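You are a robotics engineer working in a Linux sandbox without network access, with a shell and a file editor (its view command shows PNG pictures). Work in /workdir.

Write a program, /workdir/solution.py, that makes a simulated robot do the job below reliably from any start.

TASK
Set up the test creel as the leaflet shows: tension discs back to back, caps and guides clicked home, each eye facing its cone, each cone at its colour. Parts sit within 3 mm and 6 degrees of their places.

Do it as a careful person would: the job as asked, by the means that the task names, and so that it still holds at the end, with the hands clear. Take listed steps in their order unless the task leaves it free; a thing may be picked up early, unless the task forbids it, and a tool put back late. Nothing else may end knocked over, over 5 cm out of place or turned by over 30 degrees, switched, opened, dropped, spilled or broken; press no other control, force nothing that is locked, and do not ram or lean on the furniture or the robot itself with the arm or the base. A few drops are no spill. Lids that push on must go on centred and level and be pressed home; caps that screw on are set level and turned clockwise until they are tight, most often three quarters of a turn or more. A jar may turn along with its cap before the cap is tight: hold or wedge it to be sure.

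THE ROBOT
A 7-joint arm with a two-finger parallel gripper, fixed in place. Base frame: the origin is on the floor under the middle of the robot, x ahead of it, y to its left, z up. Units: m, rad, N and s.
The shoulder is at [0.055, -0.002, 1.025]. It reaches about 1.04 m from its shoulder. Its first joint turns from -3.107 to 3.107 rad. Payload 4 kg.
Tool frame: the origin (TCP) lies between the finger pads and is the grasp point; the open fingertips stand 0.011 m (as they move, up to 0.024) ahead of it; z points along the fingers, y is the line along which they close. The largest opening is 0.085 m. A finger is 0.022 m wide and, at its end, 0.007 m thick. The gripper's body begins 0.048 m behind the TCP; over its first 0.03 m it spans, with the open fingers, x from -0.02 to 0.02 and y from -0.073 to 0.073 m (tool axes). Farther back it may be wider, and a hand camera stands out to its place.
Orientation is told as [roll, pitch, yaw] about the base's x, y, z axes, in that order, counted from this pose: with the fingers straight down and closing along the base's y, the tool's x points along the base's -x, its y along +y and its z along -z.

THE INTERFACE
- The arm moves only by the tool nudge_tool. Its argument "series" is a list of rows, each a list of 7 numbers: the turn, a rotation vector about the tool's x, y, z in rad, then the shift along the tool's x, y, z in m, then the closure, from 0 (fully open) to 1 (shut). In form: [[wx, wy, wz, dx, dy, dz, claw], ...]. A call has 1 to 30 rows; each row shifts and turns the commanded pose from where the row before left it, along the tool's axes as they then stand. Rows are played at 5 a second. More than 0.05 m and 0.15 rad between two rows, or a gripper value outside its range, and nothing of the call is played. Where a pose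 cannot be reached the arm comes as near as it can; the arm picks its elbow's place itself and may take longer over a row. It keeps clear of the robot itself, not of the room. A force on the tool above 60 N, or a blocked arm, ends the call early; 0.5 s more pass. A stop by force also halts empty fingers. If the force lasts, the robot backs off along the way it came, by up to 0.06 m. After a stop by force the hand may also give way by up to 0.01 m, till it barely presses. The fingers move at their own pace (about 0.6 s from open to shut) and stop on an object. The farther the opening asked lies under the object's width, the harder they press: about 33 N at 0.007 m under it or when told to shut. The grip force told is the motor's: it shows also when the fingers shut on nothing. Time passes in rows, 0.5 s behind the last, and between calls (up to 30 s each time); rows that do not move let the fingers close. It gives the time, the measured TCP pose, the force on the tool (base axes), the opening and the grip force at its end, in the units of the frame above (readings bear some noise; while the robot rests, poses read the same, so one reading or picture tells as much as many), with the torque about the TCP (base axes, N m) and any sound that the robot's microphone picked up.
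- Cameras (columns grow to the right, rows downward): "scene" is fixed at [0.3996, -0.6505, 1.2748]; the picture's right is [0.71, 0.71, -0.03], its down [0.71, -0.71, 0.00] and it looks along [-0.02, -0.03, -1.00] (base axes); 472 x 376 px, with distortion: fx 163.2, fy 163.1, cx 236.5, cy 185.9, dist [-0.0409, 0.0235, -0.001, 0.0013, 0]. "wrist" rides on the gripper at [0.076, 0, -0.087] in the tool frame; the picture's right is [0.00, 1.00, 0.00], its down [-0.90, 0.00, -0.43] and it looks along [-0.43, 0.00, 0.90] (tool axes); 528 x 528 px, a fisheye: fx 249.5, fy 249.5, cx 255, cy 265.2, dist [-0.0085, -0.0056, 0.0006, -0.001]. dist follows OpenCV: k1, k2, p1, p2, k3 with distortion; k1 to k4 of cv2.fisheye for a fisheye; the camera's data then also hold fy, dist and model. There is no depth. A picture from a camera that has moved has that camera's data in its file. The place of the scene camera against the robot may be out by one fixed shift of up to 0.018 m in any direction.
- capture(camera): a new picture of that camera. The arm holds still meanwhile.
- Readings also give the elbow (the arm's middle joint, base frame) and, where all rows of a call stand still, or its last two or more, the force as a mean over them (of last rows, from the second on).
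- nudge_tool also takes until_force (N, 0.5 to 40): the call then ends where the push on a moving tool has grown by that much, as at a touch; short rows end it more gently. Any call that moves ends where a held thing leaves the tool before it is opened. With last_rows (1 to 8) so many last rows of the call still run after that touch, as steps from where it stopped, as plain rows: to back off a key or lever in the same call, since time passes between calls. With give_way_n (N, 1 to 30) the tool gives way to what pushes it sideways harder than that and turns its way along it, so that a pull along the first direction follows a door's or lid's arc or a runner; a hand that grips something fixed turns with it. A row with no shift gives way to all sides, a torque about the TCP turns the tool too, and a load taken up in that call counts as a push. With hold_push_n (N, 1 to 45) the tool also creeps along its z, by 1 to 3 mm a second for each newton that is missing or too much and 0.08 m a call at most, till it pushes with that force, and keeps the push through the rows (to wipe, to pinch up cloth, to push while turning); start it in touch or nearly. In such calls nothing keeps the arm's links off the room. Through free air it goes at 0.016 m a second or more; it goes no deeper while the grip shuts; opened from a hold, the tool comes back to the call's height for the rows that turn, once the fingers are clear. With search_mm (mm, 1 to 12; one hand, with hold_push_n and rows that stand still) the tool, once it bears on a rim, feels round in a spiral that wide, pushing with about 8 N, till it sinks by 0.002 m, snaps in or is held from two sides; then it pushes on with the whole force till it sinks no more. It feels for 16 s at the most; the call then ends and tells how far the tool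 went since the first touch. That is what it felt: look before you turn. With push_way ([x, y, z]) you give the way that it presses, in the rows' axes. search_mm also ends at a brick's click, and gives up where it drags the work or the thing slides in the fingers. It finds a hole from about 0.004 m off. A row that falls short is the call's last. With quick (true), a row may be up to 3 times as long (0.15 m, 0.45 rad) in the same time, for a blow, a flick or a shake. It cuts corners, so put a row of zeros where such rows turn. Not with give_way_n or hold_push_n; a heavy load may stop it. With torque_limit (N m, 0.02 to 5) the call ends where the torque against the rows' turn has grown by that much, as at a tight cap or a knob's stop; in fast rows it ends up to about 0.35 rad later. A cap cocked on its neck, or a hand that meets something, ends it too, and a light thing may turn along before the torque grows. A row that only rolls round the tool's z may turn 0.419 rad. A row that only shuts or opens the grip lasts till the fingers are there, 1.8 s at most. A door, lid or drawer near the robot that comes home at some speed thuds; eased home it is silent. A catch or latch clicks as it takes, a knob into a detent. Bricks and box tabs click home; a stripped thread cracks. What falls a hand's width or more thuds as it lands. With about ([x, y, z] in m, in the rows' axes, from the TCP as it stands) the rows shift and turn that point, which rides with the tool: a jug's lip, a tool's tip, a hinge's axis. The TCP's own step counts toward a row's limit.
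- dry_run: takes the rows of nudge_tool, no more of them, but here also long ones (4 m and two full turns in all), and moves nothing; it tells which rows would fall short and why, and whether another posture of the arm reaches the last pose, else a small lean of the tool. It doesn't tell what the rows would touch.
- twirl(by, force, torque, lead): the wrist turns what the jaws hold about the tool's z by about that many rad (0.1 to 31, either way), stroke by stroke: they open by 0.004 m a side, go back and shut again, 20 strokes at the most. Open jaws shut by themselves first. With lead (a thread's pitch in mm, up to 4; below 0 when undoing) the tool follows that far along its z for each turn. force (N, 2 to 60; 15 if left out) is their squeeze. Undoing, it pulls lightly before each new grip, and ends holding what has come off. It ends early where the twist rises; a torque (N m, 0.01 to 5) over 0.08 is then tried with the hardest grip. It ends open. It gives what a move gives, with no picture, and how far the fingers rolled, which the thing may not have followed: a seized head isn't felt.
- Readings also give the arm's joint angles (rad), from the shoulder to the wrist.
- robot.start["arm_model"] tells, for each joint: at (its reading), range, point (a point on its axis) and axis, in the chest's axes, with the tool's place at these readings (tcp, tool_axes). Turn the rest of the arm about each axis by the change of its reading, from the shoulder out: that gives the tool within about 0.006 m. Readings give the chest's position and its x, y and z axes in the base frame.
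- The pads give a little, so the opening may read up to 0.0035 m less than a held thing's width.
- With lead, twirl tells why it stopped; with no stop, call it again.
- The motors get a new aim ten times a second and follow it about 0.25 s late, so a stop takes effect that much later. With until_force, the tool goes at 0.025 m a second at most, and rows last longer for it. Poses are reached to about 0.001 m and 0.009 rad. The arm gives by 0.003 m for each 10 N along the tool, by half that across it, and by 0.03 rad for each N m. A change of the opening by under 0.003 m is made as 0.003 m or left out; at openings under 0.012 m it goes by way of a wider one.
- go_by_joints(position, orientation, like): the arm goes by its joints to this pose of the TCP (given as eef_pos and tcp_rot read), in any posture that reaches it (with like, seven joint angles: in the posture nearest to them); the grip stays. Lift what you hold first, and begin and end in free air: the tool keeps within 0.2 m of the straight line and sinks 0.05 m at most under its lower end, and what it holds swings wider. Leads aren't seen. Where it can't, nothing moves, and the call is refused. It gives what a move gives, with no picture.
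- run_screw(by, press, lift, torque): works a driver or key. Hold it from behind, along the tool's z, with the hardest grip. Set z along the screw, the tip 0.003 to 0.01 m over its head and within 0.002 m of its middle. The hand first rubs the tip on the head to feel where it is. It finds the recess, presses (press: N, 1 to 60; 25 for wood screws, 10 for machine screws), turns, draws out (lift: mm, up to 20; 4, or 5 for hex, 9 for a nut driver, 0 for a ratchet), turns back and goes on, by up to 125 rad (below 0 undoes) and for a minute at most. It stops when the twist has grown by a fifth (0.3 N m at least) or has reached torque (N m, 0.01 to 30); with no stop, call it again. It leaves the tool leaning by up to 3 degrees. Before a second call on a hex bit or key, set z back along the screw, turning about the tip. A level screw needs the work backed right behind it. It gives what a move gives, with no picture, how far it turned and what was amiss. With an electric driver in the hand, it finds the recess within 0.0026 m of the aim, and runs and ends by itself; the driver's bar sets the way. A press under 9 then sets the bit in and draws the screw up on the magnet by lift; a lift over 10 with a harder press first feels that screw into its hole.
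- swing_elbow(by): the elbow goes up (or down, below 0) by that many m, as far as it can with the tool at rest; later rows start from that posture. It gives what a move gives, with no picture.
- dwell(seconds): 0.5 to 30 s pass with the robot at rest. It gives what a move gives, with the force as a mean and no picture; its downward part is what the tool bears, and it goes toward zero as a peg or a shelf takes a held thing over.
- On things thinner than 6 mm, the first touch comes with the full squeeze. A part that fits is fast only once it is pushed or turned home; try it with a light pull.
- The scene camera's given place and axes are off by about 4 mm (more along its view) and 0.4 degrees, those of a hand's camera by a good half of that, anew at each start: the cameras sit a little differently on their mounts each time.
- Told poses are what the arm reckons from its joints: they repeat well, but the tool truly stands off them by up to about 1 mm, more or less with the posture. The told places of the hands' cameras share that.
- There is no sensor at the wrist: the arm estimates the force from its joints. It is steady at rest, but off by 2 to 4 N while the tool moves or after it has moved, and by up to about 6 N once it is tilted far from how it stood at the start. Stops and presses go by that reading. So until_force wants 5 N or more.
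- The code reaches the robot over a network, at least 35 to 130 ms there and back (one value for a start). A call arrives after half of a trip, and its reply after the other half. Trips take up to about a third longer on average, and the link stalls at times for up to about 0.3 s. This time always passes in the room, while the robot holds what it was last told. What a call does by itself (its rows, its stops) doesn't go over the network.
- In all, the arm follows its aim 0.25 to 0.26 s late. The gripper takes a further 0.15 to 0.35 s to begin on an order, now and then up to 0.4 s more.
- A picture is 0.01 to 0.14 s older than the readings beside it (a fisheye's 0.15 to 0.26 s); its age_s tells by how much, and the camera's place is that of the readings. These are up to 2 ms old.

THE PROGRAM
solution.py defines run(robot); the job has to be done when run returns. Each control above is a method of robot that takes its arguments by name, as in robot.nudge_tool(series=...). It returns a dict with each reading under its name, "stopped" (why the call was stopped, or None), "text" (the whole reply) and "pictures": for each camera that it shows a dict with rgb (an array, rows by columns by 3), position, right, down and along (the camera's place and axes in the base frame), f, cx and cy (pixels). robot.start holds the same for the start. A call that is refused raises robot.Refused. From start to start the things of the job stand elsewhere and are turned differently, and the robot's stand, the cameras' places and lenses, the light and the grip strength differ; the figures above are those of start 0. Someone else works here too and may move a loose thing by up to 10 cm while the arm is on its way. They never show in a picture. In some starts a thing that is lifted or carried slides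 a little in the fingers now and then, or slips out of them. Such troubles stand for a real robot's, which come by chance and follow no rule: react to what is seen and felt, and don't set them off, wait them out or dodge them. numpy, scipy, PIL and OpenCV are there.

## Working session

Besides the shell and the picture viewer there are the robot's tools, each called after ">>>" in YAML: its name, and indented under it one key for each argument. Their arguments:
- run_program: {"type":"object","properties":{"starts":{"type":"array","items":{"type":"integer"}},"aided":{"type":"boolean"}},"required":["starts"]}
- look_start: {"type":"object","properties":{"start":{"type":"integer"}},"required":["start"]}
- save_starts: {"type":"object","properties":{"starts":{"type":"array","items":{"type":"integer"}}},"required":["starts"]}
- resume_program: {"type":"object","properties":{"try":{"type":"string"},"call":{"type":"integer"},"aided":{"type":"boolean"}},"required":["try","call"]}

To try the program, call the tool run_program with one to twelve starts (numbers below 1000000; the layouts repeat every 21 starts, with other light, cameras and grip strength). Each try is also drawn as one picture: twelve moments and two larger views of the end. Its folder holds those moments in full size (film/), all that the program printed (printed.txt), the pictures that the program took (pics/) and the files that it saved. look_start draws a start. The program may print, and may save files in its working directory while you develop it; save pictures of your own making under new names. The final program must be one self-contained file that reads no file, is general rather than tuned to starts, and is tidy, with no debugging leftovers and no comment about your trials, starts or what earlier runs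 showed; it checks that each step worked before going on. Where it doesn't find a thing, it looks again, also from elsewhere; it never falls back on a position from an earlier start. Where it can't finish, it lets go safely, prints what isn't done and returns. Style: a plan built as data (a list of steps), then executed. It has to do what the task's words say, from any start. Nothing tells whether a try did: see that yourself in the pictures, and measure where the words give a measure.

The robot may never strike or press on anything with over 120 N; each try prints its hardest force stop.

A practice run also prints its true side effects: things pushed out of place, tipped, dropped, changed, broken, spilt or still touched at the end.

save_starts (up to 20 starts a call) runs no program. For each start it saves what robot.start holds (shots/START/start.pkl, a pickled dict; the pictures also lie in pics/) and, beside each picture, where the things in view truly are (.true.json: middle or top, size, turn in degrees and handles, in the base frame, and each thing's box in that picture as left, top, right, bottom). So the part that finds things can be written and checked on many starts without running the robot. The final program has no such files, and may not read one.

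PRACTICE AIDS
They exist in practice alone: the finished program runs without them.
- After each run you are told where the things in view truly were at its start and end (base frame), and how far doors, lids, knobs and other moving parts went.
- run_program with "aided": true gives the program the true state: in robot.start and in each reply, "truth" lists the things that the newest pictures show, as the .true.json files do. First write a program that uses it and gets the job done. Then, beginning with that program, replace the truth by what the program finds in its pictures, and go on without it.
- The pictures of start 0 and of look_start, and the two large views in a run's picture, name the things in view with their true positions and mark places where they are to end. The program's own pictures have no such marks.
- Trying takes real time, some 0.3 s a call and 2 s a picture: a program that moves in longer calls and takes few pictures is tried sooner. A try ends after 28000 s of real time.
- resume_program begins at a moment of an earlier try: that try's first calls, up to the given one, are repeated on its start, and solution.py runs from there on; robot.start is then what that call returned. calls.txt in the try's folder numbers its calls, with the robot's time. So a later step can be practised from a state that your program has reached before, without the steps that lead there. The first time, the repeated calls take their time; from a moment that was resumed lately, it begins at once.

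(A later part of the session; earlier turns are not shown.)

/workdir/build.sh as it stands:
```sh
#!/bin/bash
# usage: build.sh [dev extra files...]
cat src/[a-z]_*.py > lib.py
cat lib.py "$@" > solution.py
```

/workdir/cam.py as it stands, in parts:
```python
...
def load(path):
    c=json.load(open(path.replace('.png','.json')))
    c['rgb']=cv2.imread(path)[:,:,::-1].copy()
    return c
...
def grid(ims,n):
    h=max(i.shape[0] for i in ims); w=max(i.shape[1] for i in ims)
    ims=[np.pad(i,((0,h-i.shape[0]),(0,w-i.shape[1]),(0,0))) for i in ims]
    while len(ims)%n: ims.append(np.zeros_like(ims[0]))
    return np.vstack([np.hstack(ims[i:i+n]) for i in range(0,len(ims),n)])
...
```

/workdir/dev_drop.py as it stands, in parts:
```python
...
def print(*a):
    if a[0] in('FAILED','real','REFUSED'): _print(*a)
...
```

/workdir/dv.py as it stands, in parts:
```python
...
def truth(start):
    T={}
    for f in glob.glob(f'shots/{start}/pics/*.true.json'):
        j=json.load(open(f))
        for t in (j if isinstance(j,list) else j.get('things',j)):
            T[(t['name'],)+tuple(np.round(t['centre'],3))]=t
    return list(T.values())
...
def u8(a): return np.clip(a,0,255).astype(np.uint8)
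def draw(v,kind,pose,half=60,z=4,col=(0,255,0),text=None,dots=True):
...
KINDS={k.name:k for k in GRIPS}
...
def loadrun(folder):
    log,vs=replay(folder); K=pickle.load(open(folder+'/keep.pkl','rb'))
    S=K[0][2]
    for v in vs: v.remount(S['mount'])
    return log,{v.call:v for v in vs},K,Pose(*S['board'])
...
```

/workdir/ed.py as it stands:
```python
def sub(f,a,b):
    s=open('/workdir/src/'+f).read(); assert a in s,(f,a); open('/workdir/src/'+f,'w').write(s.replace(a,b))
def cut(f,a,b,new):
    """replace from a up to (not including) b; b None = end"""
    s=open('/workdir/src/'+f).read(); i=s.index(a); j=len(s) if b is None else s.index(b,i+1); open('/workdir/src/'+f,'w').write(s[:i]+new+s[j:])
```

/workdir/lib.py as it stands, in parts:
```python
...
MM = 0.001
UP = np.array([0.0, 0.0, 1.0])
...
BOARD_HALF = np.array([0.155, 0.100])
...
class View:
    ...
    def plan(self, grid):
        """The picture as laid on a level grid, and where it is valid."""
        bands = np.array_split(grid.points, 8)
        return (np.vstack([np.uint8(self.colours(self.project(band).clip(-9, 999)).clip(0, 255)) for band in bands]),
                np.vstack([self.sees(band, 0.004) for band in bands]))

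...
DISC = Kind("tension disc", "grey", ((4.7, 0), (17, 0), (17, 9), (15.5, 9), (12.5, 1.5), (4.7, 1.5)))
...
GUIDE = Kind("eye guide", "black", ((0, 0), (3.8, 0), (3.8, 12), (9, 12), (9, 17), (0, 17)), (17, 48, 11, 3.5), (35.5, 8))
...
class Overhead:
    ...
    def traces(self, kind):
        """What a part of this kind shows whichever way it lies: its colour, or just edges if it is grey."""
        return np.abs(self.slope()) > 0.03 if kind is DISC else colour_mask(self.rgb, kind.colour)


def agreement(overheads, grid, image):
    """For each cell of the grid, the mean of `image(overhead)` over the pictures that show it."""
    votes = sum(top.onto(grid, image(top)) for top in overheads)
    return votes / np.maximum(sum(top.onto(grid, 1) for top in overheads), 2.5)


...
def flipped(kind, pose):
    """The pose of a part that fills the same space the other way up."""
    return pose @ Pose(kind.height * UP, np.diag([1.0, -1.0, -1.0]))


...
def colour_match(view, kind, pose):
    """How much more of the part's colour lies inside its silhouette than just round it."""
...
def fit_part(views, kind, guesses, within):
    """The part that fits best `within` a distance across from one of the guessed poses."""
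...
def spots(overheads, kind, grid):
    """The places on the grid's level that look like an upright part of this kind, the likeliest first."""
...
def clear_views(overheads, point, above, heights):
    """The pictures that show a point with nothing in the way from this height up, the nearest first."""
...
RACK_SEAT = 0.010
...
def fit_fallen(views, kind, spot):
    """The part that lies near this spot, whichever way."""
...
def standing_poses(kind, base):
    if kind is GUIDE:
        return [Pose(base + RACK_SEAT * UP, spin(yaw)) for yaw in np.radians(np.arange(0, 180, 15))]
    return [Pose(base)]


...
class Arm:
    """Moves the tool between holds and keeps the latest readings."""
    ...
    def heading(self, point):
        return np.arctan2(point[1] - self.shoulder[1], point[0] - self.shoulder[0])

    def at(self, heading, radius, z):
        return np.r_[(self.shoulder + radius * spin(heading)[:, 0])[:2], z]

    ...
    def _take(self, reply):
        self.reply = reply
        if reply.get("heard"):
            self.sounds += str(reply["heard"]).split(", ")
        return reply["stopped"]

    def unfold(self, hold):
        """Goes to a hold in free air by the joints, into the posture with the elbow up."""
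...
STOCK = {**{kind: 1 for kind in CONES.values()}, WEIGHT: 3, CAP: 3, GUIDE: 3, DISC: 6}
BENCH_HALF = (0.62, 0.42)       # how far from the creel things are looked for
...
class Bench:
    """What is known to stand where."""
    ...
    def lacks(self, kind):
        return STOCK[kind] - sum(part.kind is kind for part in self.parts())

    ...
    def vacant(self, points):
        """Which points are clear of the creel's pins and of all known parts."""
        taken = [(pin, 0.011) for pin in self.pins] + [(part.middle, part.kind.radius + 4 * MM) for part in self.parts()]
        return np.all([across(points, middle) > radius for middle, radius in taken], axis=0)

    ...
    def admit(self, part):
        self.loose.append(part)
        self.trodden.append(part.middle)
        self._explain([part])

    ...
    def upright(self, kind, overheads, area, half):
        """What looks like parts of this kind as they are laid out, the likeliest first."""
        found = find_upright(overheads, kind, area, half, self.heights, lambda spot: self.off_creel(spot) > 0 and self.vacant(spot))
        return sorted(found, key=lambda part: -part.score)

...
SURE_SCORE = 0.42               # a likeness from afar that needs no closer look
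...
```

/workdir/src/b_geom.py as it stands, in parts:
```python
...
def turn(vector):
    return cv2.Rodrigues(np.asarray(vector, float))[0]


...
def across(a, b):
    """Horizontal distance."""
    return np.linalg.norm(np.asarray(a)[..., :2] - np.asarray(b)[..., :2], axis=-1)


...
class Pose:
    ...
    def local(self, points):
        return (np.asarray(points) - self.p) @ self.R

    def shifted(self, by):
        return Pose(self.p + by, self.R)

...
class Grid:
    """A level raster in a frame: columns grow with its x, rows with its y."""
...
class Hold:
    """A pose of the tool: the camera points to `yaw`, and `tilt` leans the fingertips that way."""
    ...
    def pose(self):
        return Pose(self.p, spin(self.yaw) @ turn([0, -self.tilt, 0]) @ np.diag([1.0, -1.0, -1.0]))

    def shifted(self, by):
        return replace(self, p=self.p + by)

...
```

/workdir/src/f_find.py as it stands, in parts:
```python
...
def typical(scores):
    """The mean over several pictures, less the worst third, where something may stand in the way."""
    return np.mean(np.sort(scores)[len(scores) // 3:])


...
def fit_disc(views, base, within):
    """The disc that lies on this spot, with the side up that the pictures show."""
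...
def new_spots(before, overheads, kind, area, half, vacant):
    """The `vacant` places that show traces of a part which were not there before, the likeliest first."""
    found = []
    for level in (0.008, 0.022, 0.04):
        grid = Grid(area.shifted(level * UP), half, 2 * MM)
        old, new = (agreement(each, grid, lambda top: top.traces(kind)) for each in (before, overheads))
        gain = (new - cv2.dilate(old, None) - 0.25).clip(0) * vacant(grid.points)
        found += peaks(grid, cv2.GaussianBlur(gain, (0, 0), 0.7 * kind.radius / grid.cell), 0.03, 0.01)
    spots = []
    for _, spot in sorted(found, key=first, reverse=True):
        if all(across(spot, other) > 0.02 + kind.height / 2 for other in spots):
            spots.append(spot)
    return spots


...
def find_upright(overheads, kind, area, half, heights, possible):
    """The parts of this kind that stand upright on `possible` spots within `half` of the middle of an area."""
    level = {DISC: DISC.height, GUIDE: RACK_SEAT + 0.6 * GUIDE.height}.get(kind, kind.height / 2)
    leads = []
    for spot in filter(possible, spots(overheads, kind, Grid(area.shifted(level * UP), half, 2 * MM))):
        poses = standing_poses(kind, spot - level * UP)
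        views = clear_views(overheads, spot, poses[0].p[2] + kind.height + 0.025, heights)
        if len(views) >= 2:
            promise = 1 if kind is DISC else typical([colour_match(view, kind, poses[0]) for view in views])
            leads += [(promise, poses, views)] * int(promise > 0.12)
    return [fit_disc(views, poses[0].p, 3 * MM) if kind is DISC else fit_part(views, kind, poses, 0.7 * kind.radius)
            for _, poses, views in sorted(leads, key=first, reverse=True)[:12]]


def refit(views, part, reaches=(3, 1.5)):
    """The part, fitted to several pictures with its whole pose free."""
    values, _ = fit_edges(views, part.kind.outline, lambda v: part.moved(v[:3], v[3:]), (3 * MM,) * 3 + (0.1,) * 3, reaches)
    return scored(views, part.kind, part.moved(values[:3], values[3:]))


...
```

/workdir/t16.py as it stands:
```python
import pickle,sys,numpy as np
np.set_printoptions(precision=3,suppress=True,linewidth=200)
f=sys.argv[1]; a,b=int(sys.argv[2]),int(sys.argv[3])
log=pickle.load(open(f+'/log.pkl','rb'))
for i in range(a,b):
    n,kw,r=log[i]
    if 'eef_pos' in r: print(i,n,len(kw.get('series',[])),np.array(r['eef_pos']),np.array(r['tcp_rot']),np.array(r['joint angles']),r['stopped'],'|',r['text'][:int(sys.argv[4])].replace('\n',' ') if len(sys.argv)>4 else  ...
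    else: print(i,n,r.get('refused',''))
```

```bash
cd /workdir; python t16.py runs/013_start10 1201 1210; python t16.py runs/013_start10 1207 1209 700; python t16.py runs/013_start11 644 654;  python t16.py runs/013_start11 650 652 700
```

```text
1201 nudge_tool 7 [ 0.327 -0.469  0.844] [ 0.003 -0.002  2.358] [-1.604  1.093 -1.215  1.424 -2.11  -1.332  2.691] None | 
1202 nudge_tool 11 [ 0.327 -0.469  0.843] [0.009 0.002 2.358] [-1.602  1.091 -1.21   1.429 -2.107 -1.325  2.688] stopped in row 10: the force on the tool changed by as much as was asked; the commanded pose now lies on the row's line, as far along as the tool got | 
1203 nudge_tool 1 [ 0.327 -0.47   0.843] [-0.007 -0.007  2.358] [-1.606  1.1   -1.215  1.414 -2.117 -1.335  2.705] None | 
1204 nudge_tool 2 [ 0.327 -0.469  0.862] [-0.007 -0.005  2.358] [-1.607  1.073 -1.23   1.396 -2.142 -1.365  2.719] None | 
1205 nudge_tool 1 [ 0.328 -0.469  0.862] [-0.007 -0.005  2.358] [-1.606  1.073 -1.229  1.396 -2.14  -1.365  2.717] None | 
1206 capture 
1207 nudge_tool 16 [ 0.213 -0.488  0.896] [-0.004  0.002  2.754] [-1.803  1.511 -2.047  1.477 -1.592 -2.049  3.06 ] None | 
1208 nudge_tool 10 [ 0.214 -0.486  0.928] [-0.002  0.     2.754] [-1.799  1.436 -2.04   1.435 -1.655 -2.053  3.067] None | 
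1209 nudge_tool 10 [ 0.215 -0.484  0.949] [0.    0.007 2.744] [-1.803  1.389 -2.037  1.414 -1.693 -2.047  3.06 ] None | 
1207 nudge_tool 16 [ 0.213 -0.488  0.896] [-0.004  0.002  2.754] [-1.803  1.511 -2.047  1.477 -1.592 -2.049  3.06 ] None | time_s: 1817.2 eef_pos: [0.213, -0.4882, 0.8963] tcp_rot: [-0.004, 0.002, 2.754] ft_force: [2.4, -1.6, 0.3] wrist_torque: [0.16, 0.33, 0.04] width: 0.0339 finger_force: 0.0 joint angles: [-1.803, 1.511, -2.047, 1.477, -1.592, -2.049, 3.06] elbow: [-0.0512, -0.405, 1.0548] out of reach, approached as far as the arm can: row 9 (row 9: joint 6, 7 at its end (1 is at the shoulder); short by 0.026 m and 0.087 rad) joints allow a turn about the tool's z of: [6.283, 0.0] chest position: [0.0002, 0.0002, 1.025] chest axes: [[1.0, 0.0, 0.0], [0.0, 1.0, 0.0], [0.0, 0.0, 1.0]]
1208 nudge_tool 10 [ 0.214 -0.486  0.928] [-0.002  0.     2.754] [-1.799  1.436 -2.04   1.435 -1.655 -2.053  3.067] None | time_s: 1818.4 eef_pos: [0.2138, -0.4863, 0.9284] tcp_rot: [-0.002, 0.0, 2.754] ft_force: [2.6, 0.2, -2.8] wrist_torque: [-0.05, 0.3, -0.05] width: 0.0339 finger_force: 0.1 joint angles: [-1.799, 1.436, -2.04, 1.435, -1.655, -2.053, 3.067] elbow: [-0.0488, -0.4019, 1.0872] out of reach, approached as far as the arm can: row 3 (row 3: joint 6, 7 at its end (1 is at the shoulder); short by 0.023 m and 0.0 rad) joints allow a turn about the tool's z of: [6.283, 0.0] chest position: [0.0002, 0.0002, 1.025] chest axes: [[1.0, 0.0, 0.0], [0.0, 1.0, 0.0], [0.0, 0.0, 1.0]]
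644 nudge_tool 6 [ 0.397 -0.246  0.823] [-0.002  0.002  2.52 ] [-1.37   1.045 -1.323  1.897 -2.021 -1.197  2.145] None | 
645 capture 
646 nudge_tool 6 [ 0.445 -0.281  0.824] [-0.002 -0.002  2.52 ] [-1.29   1.098 -1.286  1.684 -2.035 -1.265  2.269] None | 
647 capture 
648 nudge_tool 7 [ 0.341 -0.299  0.824] [-0.002 -0.002  2.52 ] [-1.567  1.056 -1.346  1.915 -2.012 -1.213  2.314] None | 
649 capture 
650 nudge_tool 22 [ 0.428 -0.285  0.886] [-0.005  0.065 -2.782] [-1.281  1.566 -2.101  1.695 -1.648 -2.03   3.065] None | 
651 nudge_tool 12 [ 0.428 -0.283  0.942] [ 0.005  0.063 -2.784] [-1.271  1.443 -2.128  1.627 -1.74  -2.051  3.061] None | 
652 nudge_tool 12 [ 0.428 -0.281  0.964] [ 0.007  0.065 -2.793] [-1.265  1.4   -2.14   1.593 -1.773 -2.063  3.056] None | 
653 nudge_tool 12 [ 0.427 -0.279  0.984] [ 0.005  0.063 -2.801] [-1.265  1.349 -2.136  1.557 -1.812 -2.061  3.058] None | 
650 nudge_tool 22 [ 0.428 -0.285  0.886] [-0.005  0.065 -2.782] [-1.281  1.566 -2.101  1.695 -1.648 -2.03   3.065] None | time_s: 958.1 eef_pos: [0.4279, -0.2851, 0.8864] tcp_rot: [-0.005, 0.065, -2.782] ft_force: [0.8, 0.4, 1.3] wrist_torque: [0.08, 0.19, 0.15] width: 0.046 finger_force: 0.0 joint angles: [-1.281, 1.566, -2.101, 1.695, -1.648, -2.03, 3.065] elbow: [0.1661, -0.4069, 1.0321] out of reach, approached as far as the arm can: row 13 (row 13: joint 6, 7 at its end (1 is at the shoulder); short by 0.01 m and 0.105 rad) joints allow a turn about the tool's z of: [6.283, 0.0] chest position: [0.0001, -0.0003, 1.0249] chest axes: [[1.0, 0.0, 0.0], [0.0, 1.0, 0.0], [0.0, 0.0, 1.0]]
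651 nudge_tool 12 [ 0.428 -0.283  0.942] [ 0.005  0.063 -2.784] [-1.271  1.443 -2.128  1.627 -1.74  -2.051  3.061] None | time_s: 959.9 eef_pos: [0.4277, -0.2826, 0.942] tcp_rot: [0.005, 0.063, -2.784] ft_force: [-0.5, -0.1, 0.6] wrist_torque: [0.15, 0.03, 0.1] width: 0.046 finger_force: 0.2 joint angles: [-1.271, 1.443, -2.128, 1.627, -1.74, -2.051, 3.061] elbow: [0.169, -0.403, 1.0833] out of reach, approached as far as the arm can: row 3 (row 3: joint 6, 7 at its end (1 is at the shoulder); short by 0.011 m and 0.0 rad) joints allow a turn about the tool's z of: [6.283, 0.0] chest position: [0.0001, -0.0003, 1.0249] chest axes: [[1.0, 0.0, 0.0], [0.0, 1.0, 0.0], [0.0, 0.0, 1.0]]
```

```bash
cd /workdir; cat > t17.py <<'E'
import pickle,sys,glob,numpy as np
np.set_printoptions(precision=2,suppress=True,linewidth=200)
for f in sorted(sum([glob.glob(a+'/log.pkl') for a in sys.argv[1:]],[])):
    log=pickle.load(open(f,'rb'))
    I=[i for i,(n,kw,r) in enumerate(log) if 'joint angles' in r]
    J=np.array([log[i][2]['joint angles'] for i in I]); E=np.array([log[i][2]['elbow'] for i in I])
    neg=[I[k] for k in range(1,len(I)) if J[k,5]<0<=J[k-1,5]]
    short=[i for i in I if 'out of reach' in log[i][2]['text']]
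    print(f[5:-8],'min',J.min(0),'max',J.max(0),'elb %.2f'%E[:,2].min(),'neg',neg[:6],'short',short[:4],len(short))
print(log[I[5]][2].keys())
E
python t17.py runs/011_* runs/013_*
```

```text
011_start1 min [-1.76  0.39 -0.91  0.68 -2.65 -1.53 -1.76] max [ 0.54  1.27  1.38  2.44 -0.14  1.52  2.89] elb 1.14 neg [320] short [] 0
011_start2 min [-1.32 -0.87  0.47  0.81 -1.94  0.26 -1.22] max [2.13 1.26 1.43 2.2  0.85 1.72 2.37] elb 1.15 neg [] short [] 0
011_start3 min [-1.92  0.17 -1.38  0.52 -2.43 -1.61 -2.66] max [ 0.62  1.31  1.23  2.17 -0.1   1.5   3.01] elb 1.13 neg [153, 175] short [] 0
011_start4 min [-1.25  0.26 -1.08  0.74 -1.1   0.28 -1.33] max [0.7  1.29 1.35 2.39 0.42 1.66 2.65] elb 1.14 neg [] short [] 0
011_start5 min [-1.28  0.27 -0.12  0.67 -1.11 -0.27 -2.13] max [ 0.55  1.26  1.26  2.04 -0.02  1.45  2.23] elb 1.15 neg [375] short [] 0
011_start7 min [-0.98  0.23 -0.78  0.72 -0.26  0.01 -1.78] max [0.72 1.2  0.38 2.29 2.48 1.49 2.46] elb 1.18 neg [] short [] 0
013_start10 min [-1.81  0.25 -2.05  0.58 -2.72 -2.06 -1.47] max [0.99 1.75 1.48 2.37 0.77 1.77 3.07] elb 0.94 neg [1180] short [1207, 1208, 1209, 1210] 36
013_start11 min [-1.95  0.26 -2.17  0.61 -2.53 -2.06 -2.22] max [0.92 1.57 1.34 2.37 0.42 1.86 3.07] elb 1.03 neg [421, 487] short [650, 651, 652, 653] 83
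013_start12 min [-1.58  0.14  0.01  0.53 -1.99  0.37 -1.55] max [ 0.78  1.39  1.74  2.38 -0.    1.71  2.35] elb 1.10 neg [] short [] 0
013_start6 min [-1.48  0.18 -1.16  0.69 -0.95 -1.48 -2.56] max [0.75 1.98 1.52 2.48 2.31 1.79 2.2 ] elb 0.85 neg [343, 483, 740, 881] short [] 0
dict_keys(['stopped', 'text', 'time_s', 'eef_pos', 'tcp_rot', 'ft_force', 'wrist_torque', 'width', 'finger_force', 'joint angles', 'elbow', "joints allow a turn about the tool's z of", 'chest position', 'chest axes', 'truth', 'pictures'])
```

```bash
cd /workdir; cat > t18.py <<'E'
import sys,lib
from dv import *
lib.note=lambda*a:None
for f in sorted(sum([glob.glob(a+'/log.pkl') for a in sys.argv[1:]],[])):
    f=f[:-8]; log,V,K,B=loadrun(f); n=K[0][1]; vs=[v for c,v in V.items() if c<=n][-26:]; del V
    T=truth(int(f.split('start')[1])%21) if 0 else None
    bench=Bench(B,vs); out=[]
    for kind in STOCK:
        sc=[]
        for p in bench.upright(kind,bench.at_first,bench.top,BENCH_HALF):
            sc.append('%d'%(100*p.score))
            if p.score>=SURE_SCORE and bench.lacks(kind) and bench.vacant(p.middle): bench.admit(p)
            elif p.score>=SURE_SCORE: sc[-1]+='x'
            if kind is GUIDE and p.score>.2: sc[-1]+='(%d,%d)'%tuple(B.local(p.middle)[:2]*1e3)
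        out.append(kind.name.split()[-1][0]+':'+' '.join(sc[:STOCK[kind]+1]))
    print(f[5:],len(bench.loose),' '.join(out),'top %.2f'%(bench.heights.image.max()-.74))
E
python t18.py runs/013_* runs/011_start7 runs/011_start[1-5]
```

```text
011_start1 17 c:58 6 c:44 c:54 w:67 57 50 c:71 70 68 g:57(-299,20) 49(-239,19) 21(-51,-238) 14 d:72 64 63 63 55 53 top 0.18
011_start2 18 c:58 10 c:52 c:58 w:73 70 63 27 c:71 69 65 g:64(-310,45) 64(-253,26) 61(-367,64) 24(-173,-228) d:71 69 63 61 57 54 21 top 0.19
011_start3 18 c:55 14 c:47 c:54 w:69 66 63 31 c:70 64 64 g:54(-235,115) 45(-294,101) 44(-352,87) 26(-603,119) d:72 71 70 56 50 42 28 top 0.19
011_start4 18 c:56 11 c:45 c:52 w:67 65 59 4 c:73 66 65 g:56(-316,38) 53(-256,36) 52(-376,39) 25(-154,-260) d:72 71 70 63 63 59 top 0.17
011_start5 18 c:60 10 c:47 c:59 w:67 66 52 1 c:73 72 70 g:57(-360,24) 55(-239,25) 52(-299,25) 26(-549,121) d:71 69 67 63 59 57 30 top 0.23
011_start7 16 c:58 12 c:46 c:55 w:68 62 49 28 c:68 66 53 g:49(-264,41) 27(-599,118) 21(-539,120) 17 d:76 75 69 67 62 60 22 top 0.19
013_start10 16 c:54 12 c:46 c:55 w:70 66 64 c:69 64 62 g:47(-226,101) 30(-178,-222) 21(-268,-215) 16 d:68 64 64 62 59 52 top 0.18
013_start11 17 c:59 14 c:50 c:56 w:70 63 52 9 c:76 74 72 g:56(-319,15) 54(-259,16) 30(-170,-243) 22(-279,243) d:79 72 72 60 60 59 10 top 0.17
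013_start12 17 c:60 7 c:49 c:57 w:69 66 54 c:77 72 72 g:57(-233,45) 55(-292,33) 19 11 d:73 66 65 61 60 56 11 top 0.21
013_start6 18 c:59 14 c:42 c:56 w:69 64 61 2 c:75 73 71 g:52(-331,44) 47(-270,43) 46(-210,43) 20(-145,-193) d:74 71 66 62 60 53 top 0.20
```

```bash
cd /workdir; cat > t19.py <<'E'
import sys,lib
from dv import *
lib.note=lambda*a:None
rows=[]
for f in sys.argv[1:]:
    log,V,K,B=loadrun(f); n=K[0][1]; vs=[v for c,v in V.items() if c<=n][-26:]; del V
    T=[t for t in truth(int(f.split('start')[1])%21) if 'guide' in t['name'] and 'rack' not in t['name'] and 'socket' not in t['name']]
    bench=Bench(B,vs); kind=GUIDE
    level=RACK_SEAT+.6*GUIDE.height; grid=Grid(bench.top.shifted(level*UP),BENCH_HALF,2*MM)
    S=np.array(spots(bench.at_first,kind,grid))
    for t in T:
        c=np.array(t['centre']); d=across(S,c); i=d.argmin(); s=S[i]
        poses=standing_poses(kind,s-level*UP)
        views=clear_views(bench.at_first,s,poses[0].p[2]+kind.height+.025,bench.heights)
        print(f[5:],t['name'],B.local(c)*1e3,'rank',i,len(S),'d %.1f'%(d[i]*1e3),len(views),np.round([100*colour_match(v,kind,poses[0]) for v in views]),'%.2f'%fit_part(views,kind,poses,.7*kind.radius).score if views else 0)
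    g=Grid(Pose(B([-.29,.05,0])*[1,1,0]+[0,0,grid.frame.p[2]],B.R),(.13,.1),.001)
    sh=agreement(bench.at_first,g,lambda top:top.traces(kind))
    near=sorted(vs,key=lambda v:np.linalg.norm(v.position-g.frame.p))[:3]
    rows.append(np.hstack([u8(np.dstack([sh*255]*3))]+[v.plan(g)[0] for v in near]))
cv2.imwrite('v/a.png',np.vstack(rows)[:,:,::-1])
E
python t19.py runs/013_start10 runs/011_start7 runs/013_start11
```

```text
013_start10 eye guide [-227.9  101.2   20. ] rank 25 57 d 3.9 5 [55. 24. 37. 24. 28.] 0.48
013_start10 eye guide [-279.5   70.8   20. ] rank 22 57 d 3.7 5 [26. 17. 31. 22. 37.] 0.48
011_start7 eye guide [-264.9   41.9   20.6] rank 18 69 d 2.9 5 [55. 35. 46. 19. 51.] 0.50
011_start7 eye guide [-320.9   21.9   20.6] rank 19 69 d 2.9 5 [27. 35. 42. 24. 22.] 0.50
013_start11 eye guide [-257.3   17.1   19.3] rank 16 63 d 1.7 5 [33. 36. 33. 46. 37.] 0.54
013_start11 eye guide [-318.2   15.6   19.3] rank 22 63 d 2.7 5 [30. 45. 30. 42. 34.] 0.57
```

View /workdir/v/a.png

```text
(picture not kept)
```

```bash
cd /workdir; python - <<'E'
from ed import *
cut('f_find.py','    leads = []\n    for spot in filter','def refit','''    found = []
    for spot in filter(possible, spots(overheads, kind, Grid(area.shifted(level * UP), half, 2 * MM))):
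        poses = standing_poses(kind, spot - level * UP)
        views = clear_views(overheads, spot, poses[0].p[2] + kind.height + 0.025, heights)
        if len(views) >= 2 and kind is DISC:
            found.append(fit_disc(views, poses[0].p, 3 * MM))
        elif len(views) >= 2 and typical([colour_match(view, kind, poses[0]) for view in views]) > 0.12:
            found.append(fit_part(views, kind, poses, 0.7 * kind.radius))
    return found


''')
E
./build.sh; time python t18.py runs/013_* runs/011_start7 runs/011_start1
```

```text
011_start1 18 c:58 6 c:44 c:54 w:67 57 50 c:71 70 68 g:57(-299,20) 55(-360,21) 49(-239,19) 21(-51,-238) d:72 64 63 63 55 53 top 0.18
011_start7 18 c:58 12 c:46 c:55 w:68 62 49 28 c:68 66 53 g:49(-264,41) 49(-377,0) 49(-320,20) 27(-599,118) d:76 75 69 67 62 60 22 top 0.19
013_start10 18 c:54 12 c:46 c:55 w:70 66 64 c:69 64 62 g:47(-278,70) 47(-226,101) 46(-329,40) 30(-178,-222) d:68 64 64 62 59 52 top 0.18
013_start11 18 c:59 14 c:50 c:56 w:70 63 52 9 c:76 74 72 g:56(-319,15) 54(-259,16) 53(-379,13) 30(-170,-243) d:79 72 72 60 60 59 10 top 0.17
013_start12 18 c:60 7 c:49 c:57 w:69 66 54 c:77 72 72 g:57(-233,45) 57(-351,21) 55(-292,33) 19 d:73 66 65 61 60 56 11 top 0.21
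013_start6 18 c:59 14 c:42 c:56 w:69 64 61 2 c:75 73 71 g:52(-331,44) 47(-270,43) 46(-210,43) 20(-145,-193) d:74 71 66 62 60 53 top 0.20
real	2m11.492s
user	2m25.247s
sys	0m6.012s
```

```bash
cd /workdir; python sm.py runs/013_* k=guide k=cone | cut -c1-520; cat t8.py
```

```text
# runs/013_start10
only 16
left guide: 1207NOREACH S4[-0.0/-0.0] 1208NOREACH S4[-0.0/-0.0] 1209NOREACH S4[-0.0/-0.0] 1210NOREACH S4[-0.0/-0.0] 1211NOREACH S4[-0.0/-0.0] 1212NOREACH FAILED
middle guide: 1213NOREACH S4[-0.0/-0.0] 1214NOREACH S4[-0.0/-0.0] 1215NOREACH S4[-0.0/-0.0] 1216NOREACH S4[-0.0/-0.0] 1217NOREACH S4[-0.0/-0.0] 1218NOREACH FAILED
right guide: 1219NOREACH S4[-0.0/-0.0] 1220NOREACH S4[-0.0/-0.0] 1221NOREACH S4[-0.0/-0.0] 1222NOREACH S4[-0.0/-0.0] 1223NOREACH S4[-0.0/-0.0] 1224NOREACH FAILED
yellow cone: 1225NOREACH S1[0.2/0.2] 1226NOREACH S1[0.2/0.2] 1227NOREACH S1[0.2/0.2] 1228NOREACH S1[0.2/0.2] 1229NOREACH S1[0.2/0.2] 1230NOREACH FAILED
teal cone: 1231NOREACH S2[0.4/0.4] 1232NOREACH S2[0.4/0.4] 1233NOREACH S2[0.4/0.4] 1234NOREACH S2[0.4/0.4] 1235NOREACH S2[0.4/0.4] 1236NOREACH FAILED
pink cone: 1237NOREACH S1[0.2/0.2] 1238NOREACH S1[0.2/0.2] 1239NOREACH S1[0.2/0.2] 1240NOREACH S1[0.2/0.2] 1241NOREACH S1[0.2/0.2] 1242NOREACH FAILED
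# runs/013_start11
only 17
left guide: 697NOREACH S2[-0.0/-0.0] 698NOREACH S2[-0.0/-0.0] 699NOREACH S2[-0.0/-0.0] 700NOREACH S2[-0.0/-0.0] 701NOREACH S2[-0.0/-0.0] 702NOREACH FAILED
middle guide: 703NOREACH S2[-0.0/-0.0] 704NOREACH S2[-0.0/-0.0] 705NOREACH S2[-0.0/-0.0] 706NOREACH S2[-0.0/-0.0] 707NOREACH S2[-0.0/-0.0] 708NOREACH FAILED
right guide: 709NOREACH S2[-0.0/-0.0] 710NOREACH S2[-0.0/-0.0] 711NOREACH S2[-0.0/-0.0] 712NOREACH S2[-0.0/-0.0] 713NOREACH S2[-0.0/-0.0] 714NOREACH FAILED
yellow cone: 715NOREACH S1[0.2/0.2] 716NOREACH S1[0.2/0.2] 717NOREACH S1[0.2/0.2] 718NOREACH S1[0.2/0.2] 719NOREACH S1[0.2/0.2] 720NOREACH FAILED
teal cone: 721NOREACH S3[0.5/0.5] 722NOREACH S3[0.5/0.5] 723NOREACH S3[0.5/0.5] 724NOREACH S3[0.5/0.5] 725NOREACH S3[0.5/0.5] 726NOREACH FAILED
pink cone: 727NOREACH S2[0.2/0.2] 728NOREACH S2[0.2/0.2] 729NOREACH S2[0.2/0.2] 730NOREACH S2[0.2/0.2] 731NOREACH S2[0.2/0.2] 732NOREACH FAILED
# runs/013_start12
only 17
left guide: D 954slip 976(-73,295,19 0° .05|e173 0°) 987(-77,121,18 0° .45|e9 0°) S0[-0.0/-0.0] feel6 seat.70
middle guide: D 1011slip 1033(-99,108,0 60° .59|e1 63°) S1[0.1/0.1] seat.73
right guide: 1050NONE 1103NONE 1156NONE 1209NONE 1262NONE 1315NONE FAILED
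yellow cone: D 1327slip 1349(-137,-85,52 0° .62|e1 0°) S1[0.2/0.2] seat.60
teal cone: D 1373slip 1395(-192,-66,38 0° .40|e1 0°) S1[0.2/0.2] seat.35
pink cone: D 1422slip 1444(-293,-71,5 95° .64|e1 96°) 1444NONE 1497NONE 1550NONE 1603NONE 1656NONE FAILED
# runs/013_start6
left guide: D 965slip seat.12* 998(16,242,19 0° .07|e189 99°) 1009(-23,294,19 0° .10|e250 99°) 1020(178,149,-5 99° .63|e1 99°) S2[-0.0/-0.0] seat.62
right guide: 1077(339,100,-5 97° .60|e2 99°) M4[0.0/0.0] 1099(300,140,-6 99° .62|e1 99°) M4[0.0/0.0] 1123(301,139,-5 99° .61|e1 99°) M4[0.0/0.0] 1147(300,140,-6 99° .61|e1 99°) M4[0.0/0.0] 1169(301,140,-5 98° .63|e1 99°) M4[0.0/0.0] 1192(300,138,-6 99° .63|e1 99°) FAILED
from dv import *
import lib
B,vs=surveyed('runs/009_start8')
t=time.time(); b=Bench(B,vs[5:31])
for kind in STOCK:
    for p in b.upright(kind,b.at_first,b.top,BENCH_HALF):
        if p.score>.3 and b.lacks(kind) and b.vacant(p.middle): b.admit(p)
print(time.time()-t,len(b.clutter),np.round([p.score for p in b.loose],2).tolist())
class R: start=pickle.load(open('shots/8/start.pkl','rb'))
arm=Arm(R)
def desc(c): return '%s%.0f:%.1f %.1f/%.1f %.1f e%.0f'%('' if c.direct else '*',c.cost,c.pick.tilt,arm.twist(c.pick),c.end.tilt,arm.twist(c.end),c.early*1e3)
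for s in make_plan(dict(pink=.1,teal=0,yellow=-.1)):
    t=time.time(); C=Chooser(arm,b,s); c=C.best(); p=c.part; t1=time.time()
    arm.hold=c.pick.shifted(.02*UP); arm.load=Part(p.kind,c.pick.pose.inverse()@p.pose); arm.reply=dict(width=c.width); arm.claw=1; b.loose.remove(p)
    r=Router(arm,b,b.top.p[2]+.028).route(c.end.shifted((s.entry-s.seat+.008)*UP)); 
    print(s.name,desc(c),round(t1-t,1),round(time.time()-t1,1),[(int(1e3*across(x.p,y.p)),int(1e3*(x.p[2]-c.pick.p[2]))) for x,y in zip(r[::2],r[1::2])],len(arm.path(arm.hold,r,.03))); arm.load=None
    if s.column==0:
      keepl=b.loose
      for lean in (np.pi/2,np.pi)[:1 if s.kind.height>.02 else 2]:
        o=[];t=time.time()
        for a in np.arange(0,6.2,np.pi/3)[:8 if lean<2 else 1]:
          q=Part(s.kind,resting(s.kind,spin(a+B.yaw)@turn([lean+np.pi*s.inverted+.17*(s.kind is GUIDE),0,0]),b.board([.05,.04,0])))
          b.loose=[x for x in keepl if x.kind is not s.kind]+[q]
          try: o.append(desc(C.best()))
          except Lost: o.append('none')
        print('    ',o,round(time.time()-t,1))
      b.loose=keepl
    b.seated[s]=Part(s.kind,b.seat(s))
```

```bash
cd /workdir; cat > t20.py <<'E'
"""collect close looks with truth -> cases.pkl"""
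import sys,lib
from dv import *
def things(r):
    t=r.get('truth',[]); return t['things'] if isinstance(t,dict) else t
C=[]
for f in sorted(sum([glob.glob(a+'/log.pkl') for a in sys.argv[1:]],[])):
    f=f[:-8]; log,V,K,B=loadrun(f)
    for tag,i,d in K:
        if tag!='close': continue
        vs=[v for c,v in V.items() if c<=i][-5:]
        T=[t for j in range(i-9,i+1) for t in things(log[j][2]) if d['kind'].split()[-1] in t['name'] and 'rack' not in t['name']]
        t=min(T,key=lambda t:across(t['centre'],d['point']),default=None)
        if t and across(t['centre'],d['point'])<.05: C.append(dict(f=f,i=i,kind=d['kind'],point=d['point'],views=vs,t=t,B=B,loose=d['loose'],seated=d['seated']))
for c in C:
    for v in c['views']: v.picture=None
pickle.dump(C,open('cases.pkl','wb')); import collections; print(collections.Counter(c['kind'] for c in C)); print(C[-1]['t'])
E
python t20.py runs/013_*; cat > t21.py <<'E'
import sys
from dv import *
C=[c for c in pickle.load(open('cases.pkl','rb')) if sys.argv[1] in c['kind']]; rows=[]
for c in C:
    k=KINDS[c['kind']]; B=c['B']; t=c['t']; off=(np.abs(B.local(c['point'])[:2])-BOARD_HALF).max(); z=B.p[2]-(off>0)*.014; base=np.r_[c['point'][:2],z]; vs=c['views']
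    fa=fit_fallen(vs,k,base); up=fit_part(vs,k,[Pose(base)],k.radius); dn=fit_part(vs,k,[flipped(k,Pose(base))],k.radius)
    print(c['f'][9:],c['i'],'true',t.get('tilt'),'lead %.0f'%(1e3*across(t['centre'],c['point'])),'fallen %d° %.2f e%.1f'%(np.degrees(np.arccos(fa.pose.R[2,2].clip(-1,1))),fa.score,1e3*np.linalg.norm(fa.middle-t['centre'])),'up %.2f dn %.2f'%(up.score,dn.score))
    if t.get('tilt',0)>30 and up.score>fa.score-.06 and len(rows)<3: rows.append(np.hstack([draw(v,k,p.pose,22,4) for p in (fa,up) for v in vs[::2]]))
if rows: cv2.imwrite('v/a.png',np.vstack(rows)[:,:,::-1])
E
python t21.py cap; 
```

```text
Counter({'tension disc': 45, 'post cap': 11, 'eye guide': 9, 'tension weight': 3, 'yellow cone': 1, 'teal cone': 1, 'pink cone': 1})
{'name': 'eye guide', 'centre': [0.663, -0.026, 0.748], 'size': [0.022, 0.018, 0.048], 'yaw': 162.0, 'tilt': 99, 'foot_top_z': [0.735, 0.761]}
start10 847 true 89 lead 0 fallen 87° 0.63 e1.3 up 0.54 dn 0.52
start10 914 true 89 lead 2 fallen 89° 0.63 e1.3 up 0.60 dn 0.56
start10 944 true 90 lead 3 fallen 90° 0.62 e1.3 up 0.58 dn 0.55
start10 1029 true 89 lead 2 fallen 15° 0.55 e2.5 up 0.51 dn 0.49
start10 1096 true 89 lead 2 fallen 88° 0.61 e1.2 up 0.57 dn 0.50
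start10 1124 true 89 lead 1 fallen 88° 0.63 e1.4 up 0.56 dn 0.51
start12 630 true 89 lead 40 fallen 132° 0.00 e31.1 up 0.00 dn 0.00
start12 652 true 89 lead 2 fallen 91° 0.67 e1.7 up 0.47 dn 0.43
start6 856 true 90 lead 2 fallen 90° 0.69 e1.0 up 0.54 dn 0.52
start6 906 true 90 lead 2 fallen 90° 0.62 e1.5 up 0.47 dn 0.42
start6 929 true 90 lead 0 fallen 91° 0.70 e0.5 up 0.52 dn 0.47
```

View /workdir/v/a.png

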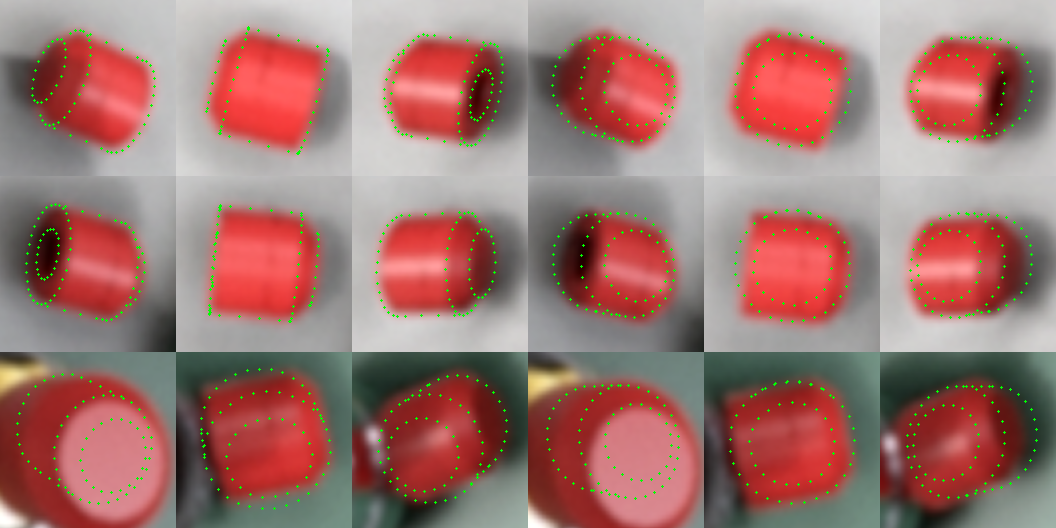

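```bash
cd /workdir; cat > dev_post.py <<'E'

def run(robot):
    np.set_printoptions(precision=2,suppress=True,linewidth=200)
    arm=Arm(robot); M=robot.start['arm_model']; print(np.array(M['range'])[:,1])
    def fk(q):
        P=Pose(np.array(M['tcp']),np.array(M['tool_axes']).T)
        for i in range(6,-1,-1):
            R=turn(np.array(M['axis'][i])*(q[i]-M['at'][i])); c=np.array(M['point'][i]); P=Pose(c-R@c,R)@P
        return P.shifted(robot.start['chest position'])
    for q in ([-1.8,1.39,-2.04,1.41,-1.69,-2.0,3.0],[-1.37,1.045,-1.323,1.897,-2.021,-1.197,2.145],[-1.6,1.09,-1.21,1.42,-2.11,-1.33,2.69],[-.9,.7,-.3,1.5,-2.8,-1.,0.]):
        P=fk(q); p=np.r_[P.p[:2],1.08]
        try: arm._take(robot.go_by_joints(position=p.tolist(),orientation=Rotation.from_matrix(P.R@np.diag([-1.,1,-1])).as_euler('xyz').tolist(),like=q))
        except robot.Refused as e: print('ref',e); continue
        print('bad',P.p,np.array(arm.reply['joint angles']),arm.reply['elbow'],arm.reply['time_s'])
        arm.aim=arm.pose; arm.hold=Hold(arm.aim.p,arm.aim.yaw)
        h=arm.heading(p); arm.unfold(Hold(arm.at(h,.45,1.08),h)); print('  ->',h,np.array(arm.reply['joint angles']),arm.reply['elbow'],arm.reply['time_s'])
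E
./build.sh dev_post.py dev_rec.py
```

```text
(no output)
```

>>> run_program:
  starts: [0]
  aided: true

```text
start 0: the program ran to its end; ended at 99 s after 8 calls; force stops 0; side effects: none; picture: runs/014_start0/film.png
truly, at the start (base frame, m): tension disc middle [0.649, -0.127, 0.744], turned -124.0 degrees; tension disc middle [0.75, -0.273, 0.744], turned -154.0 degrees; tension weight middle [0.44, -0.236, 0.748], turned -168.0 degrees; pink sample cone middle [0.287, -0.615, 0.792], turned -34.0 degrees; tension disc middle [0.579, -0.137, 0.744], turned -124.0 degrees; tension disc middle [0.6, -0.23, 0.744], turned 33.0 degrees; tension weight middle [0.648, -0.058, 0.748], turned -58.0 degrees; teal sample cone middle [0.333, -0.769, 0.792], turned 169.0 degrees; tension disc middle [0.528, -0.279, 0.744], turned -165.0 degrees; tension disc middle [0.391, -0.309, 0.744], turned -19.0 degrees; tension weight middle [0.485, -0.19, 0.748], turned -97.0 degrees; yellow sample cone middle [0.394, -0.697, 0.792], turned 135.0 degrees; post cap middle [0.143, -0.496, 0.748], turned -50.0 degrees; eye guide middle [0.252, -0.463, 0.774], turned -118.0 degrees; post cap middle [0.109, -0.665, 0.748], turned -179.0 degrees; eye guide middle [0.223, -0.516, 0.774], turned -118.0 degrees
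truly, at the end (base frame, m): tension disc middle [0.649, -0.127, 0.744], turned -124.0 degrees; tension disc middle [0.75, -0.273, 0.744], turned -154.0 degrees; tension weight middle [0.44, -0.236, 0.748], turned -168.0 degrees; pink sample cone middle [0.287, -0.615, 0.792], turned -34.0 degrees; tension disc middle [0.579, -0.137, 0.744], turned -124.0 degrees; tension disc middle [0.6, -0.23, 0.744], turned 33.0 degrees; tension weight middle [0.648, -0.058, 0.748], turned -58.0 degrees; teal sample cone middle [0.333, -0.769, 0.792], turned 169.0 degrees; tension disc middle [0.528, -0.279, 0.744], turned -165.0 degrees; tension disc middle [0.391, -0.309, 0.744], turned -19.0 degrees; tension weight middle [0.485, -0.19, 0.748], turned -97.0 degrees; yellow sample cone middle [0.394, -0.697, 0.792], turned 135.0 degrees; post cap middle [0.143, -0.496, 0.748], turned -50.0 degrees; eye guide middle [0.252, -0.463, 0.774], turned -118.0 degrees; post cap middle [0.109, -0.665, 0.748], turned -179.0 degrees; eye guide middle [0.223, -0.516, 0.774], turned -118.0 degrees
[3.05 2.2  3.05 2.53 3.05 2.04 3.05]
bad [ 0.23 -0.49  0.95] [-1.25  0.48  0.04  1.13 -0.07  1.5   0.83] [0.1159, -0.185, 1.3989] 8.6
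  -> -1.226449870620995 [ 1.13 -0.84  1.42  1.37  0.87  1.81 -0.74] [-0.0628, -0.2849, 1.3091] 15.4
bad [ 0.4  -0.25  0.82] [-1.44  0.71 -1.6   1.44 -2.42 -1.68  2.46] [0.083, -0.2688, 1.3479] 33.4
  -> -0.6193470361946317 [-0.17  0.36  0.7   1.37 -0.24  1.49  0.24] [0.2102, -0.0321, 1.4172] 46.5
bad [ 0.33 -0.47  0.84] [-1.49  0.81 -1.22  0.94 -2.37 -1.78  2.95] [0.0761, -0.2991, 1.32] 59.5
  -> -1.0421491358765045 [-0.4   0.45  1.06  1.37 -0.39  1.54  0.38] [0.2289, -0.081, 1.402] 75.1
bad [ 0.43 -0.36  0.86] [-1.12  0.64 -0.86  1.05 -2.59 -1.66 -0.07] [0.16, -0.2249, 1.366] 88.5
  -> -0.7672579911792909 [-0.19  0.41  0.92  1.38 -0.33  1.51  0.32] [0.2261, -0.0401, 1.4091] 99.0
real 64 cpu 0
```

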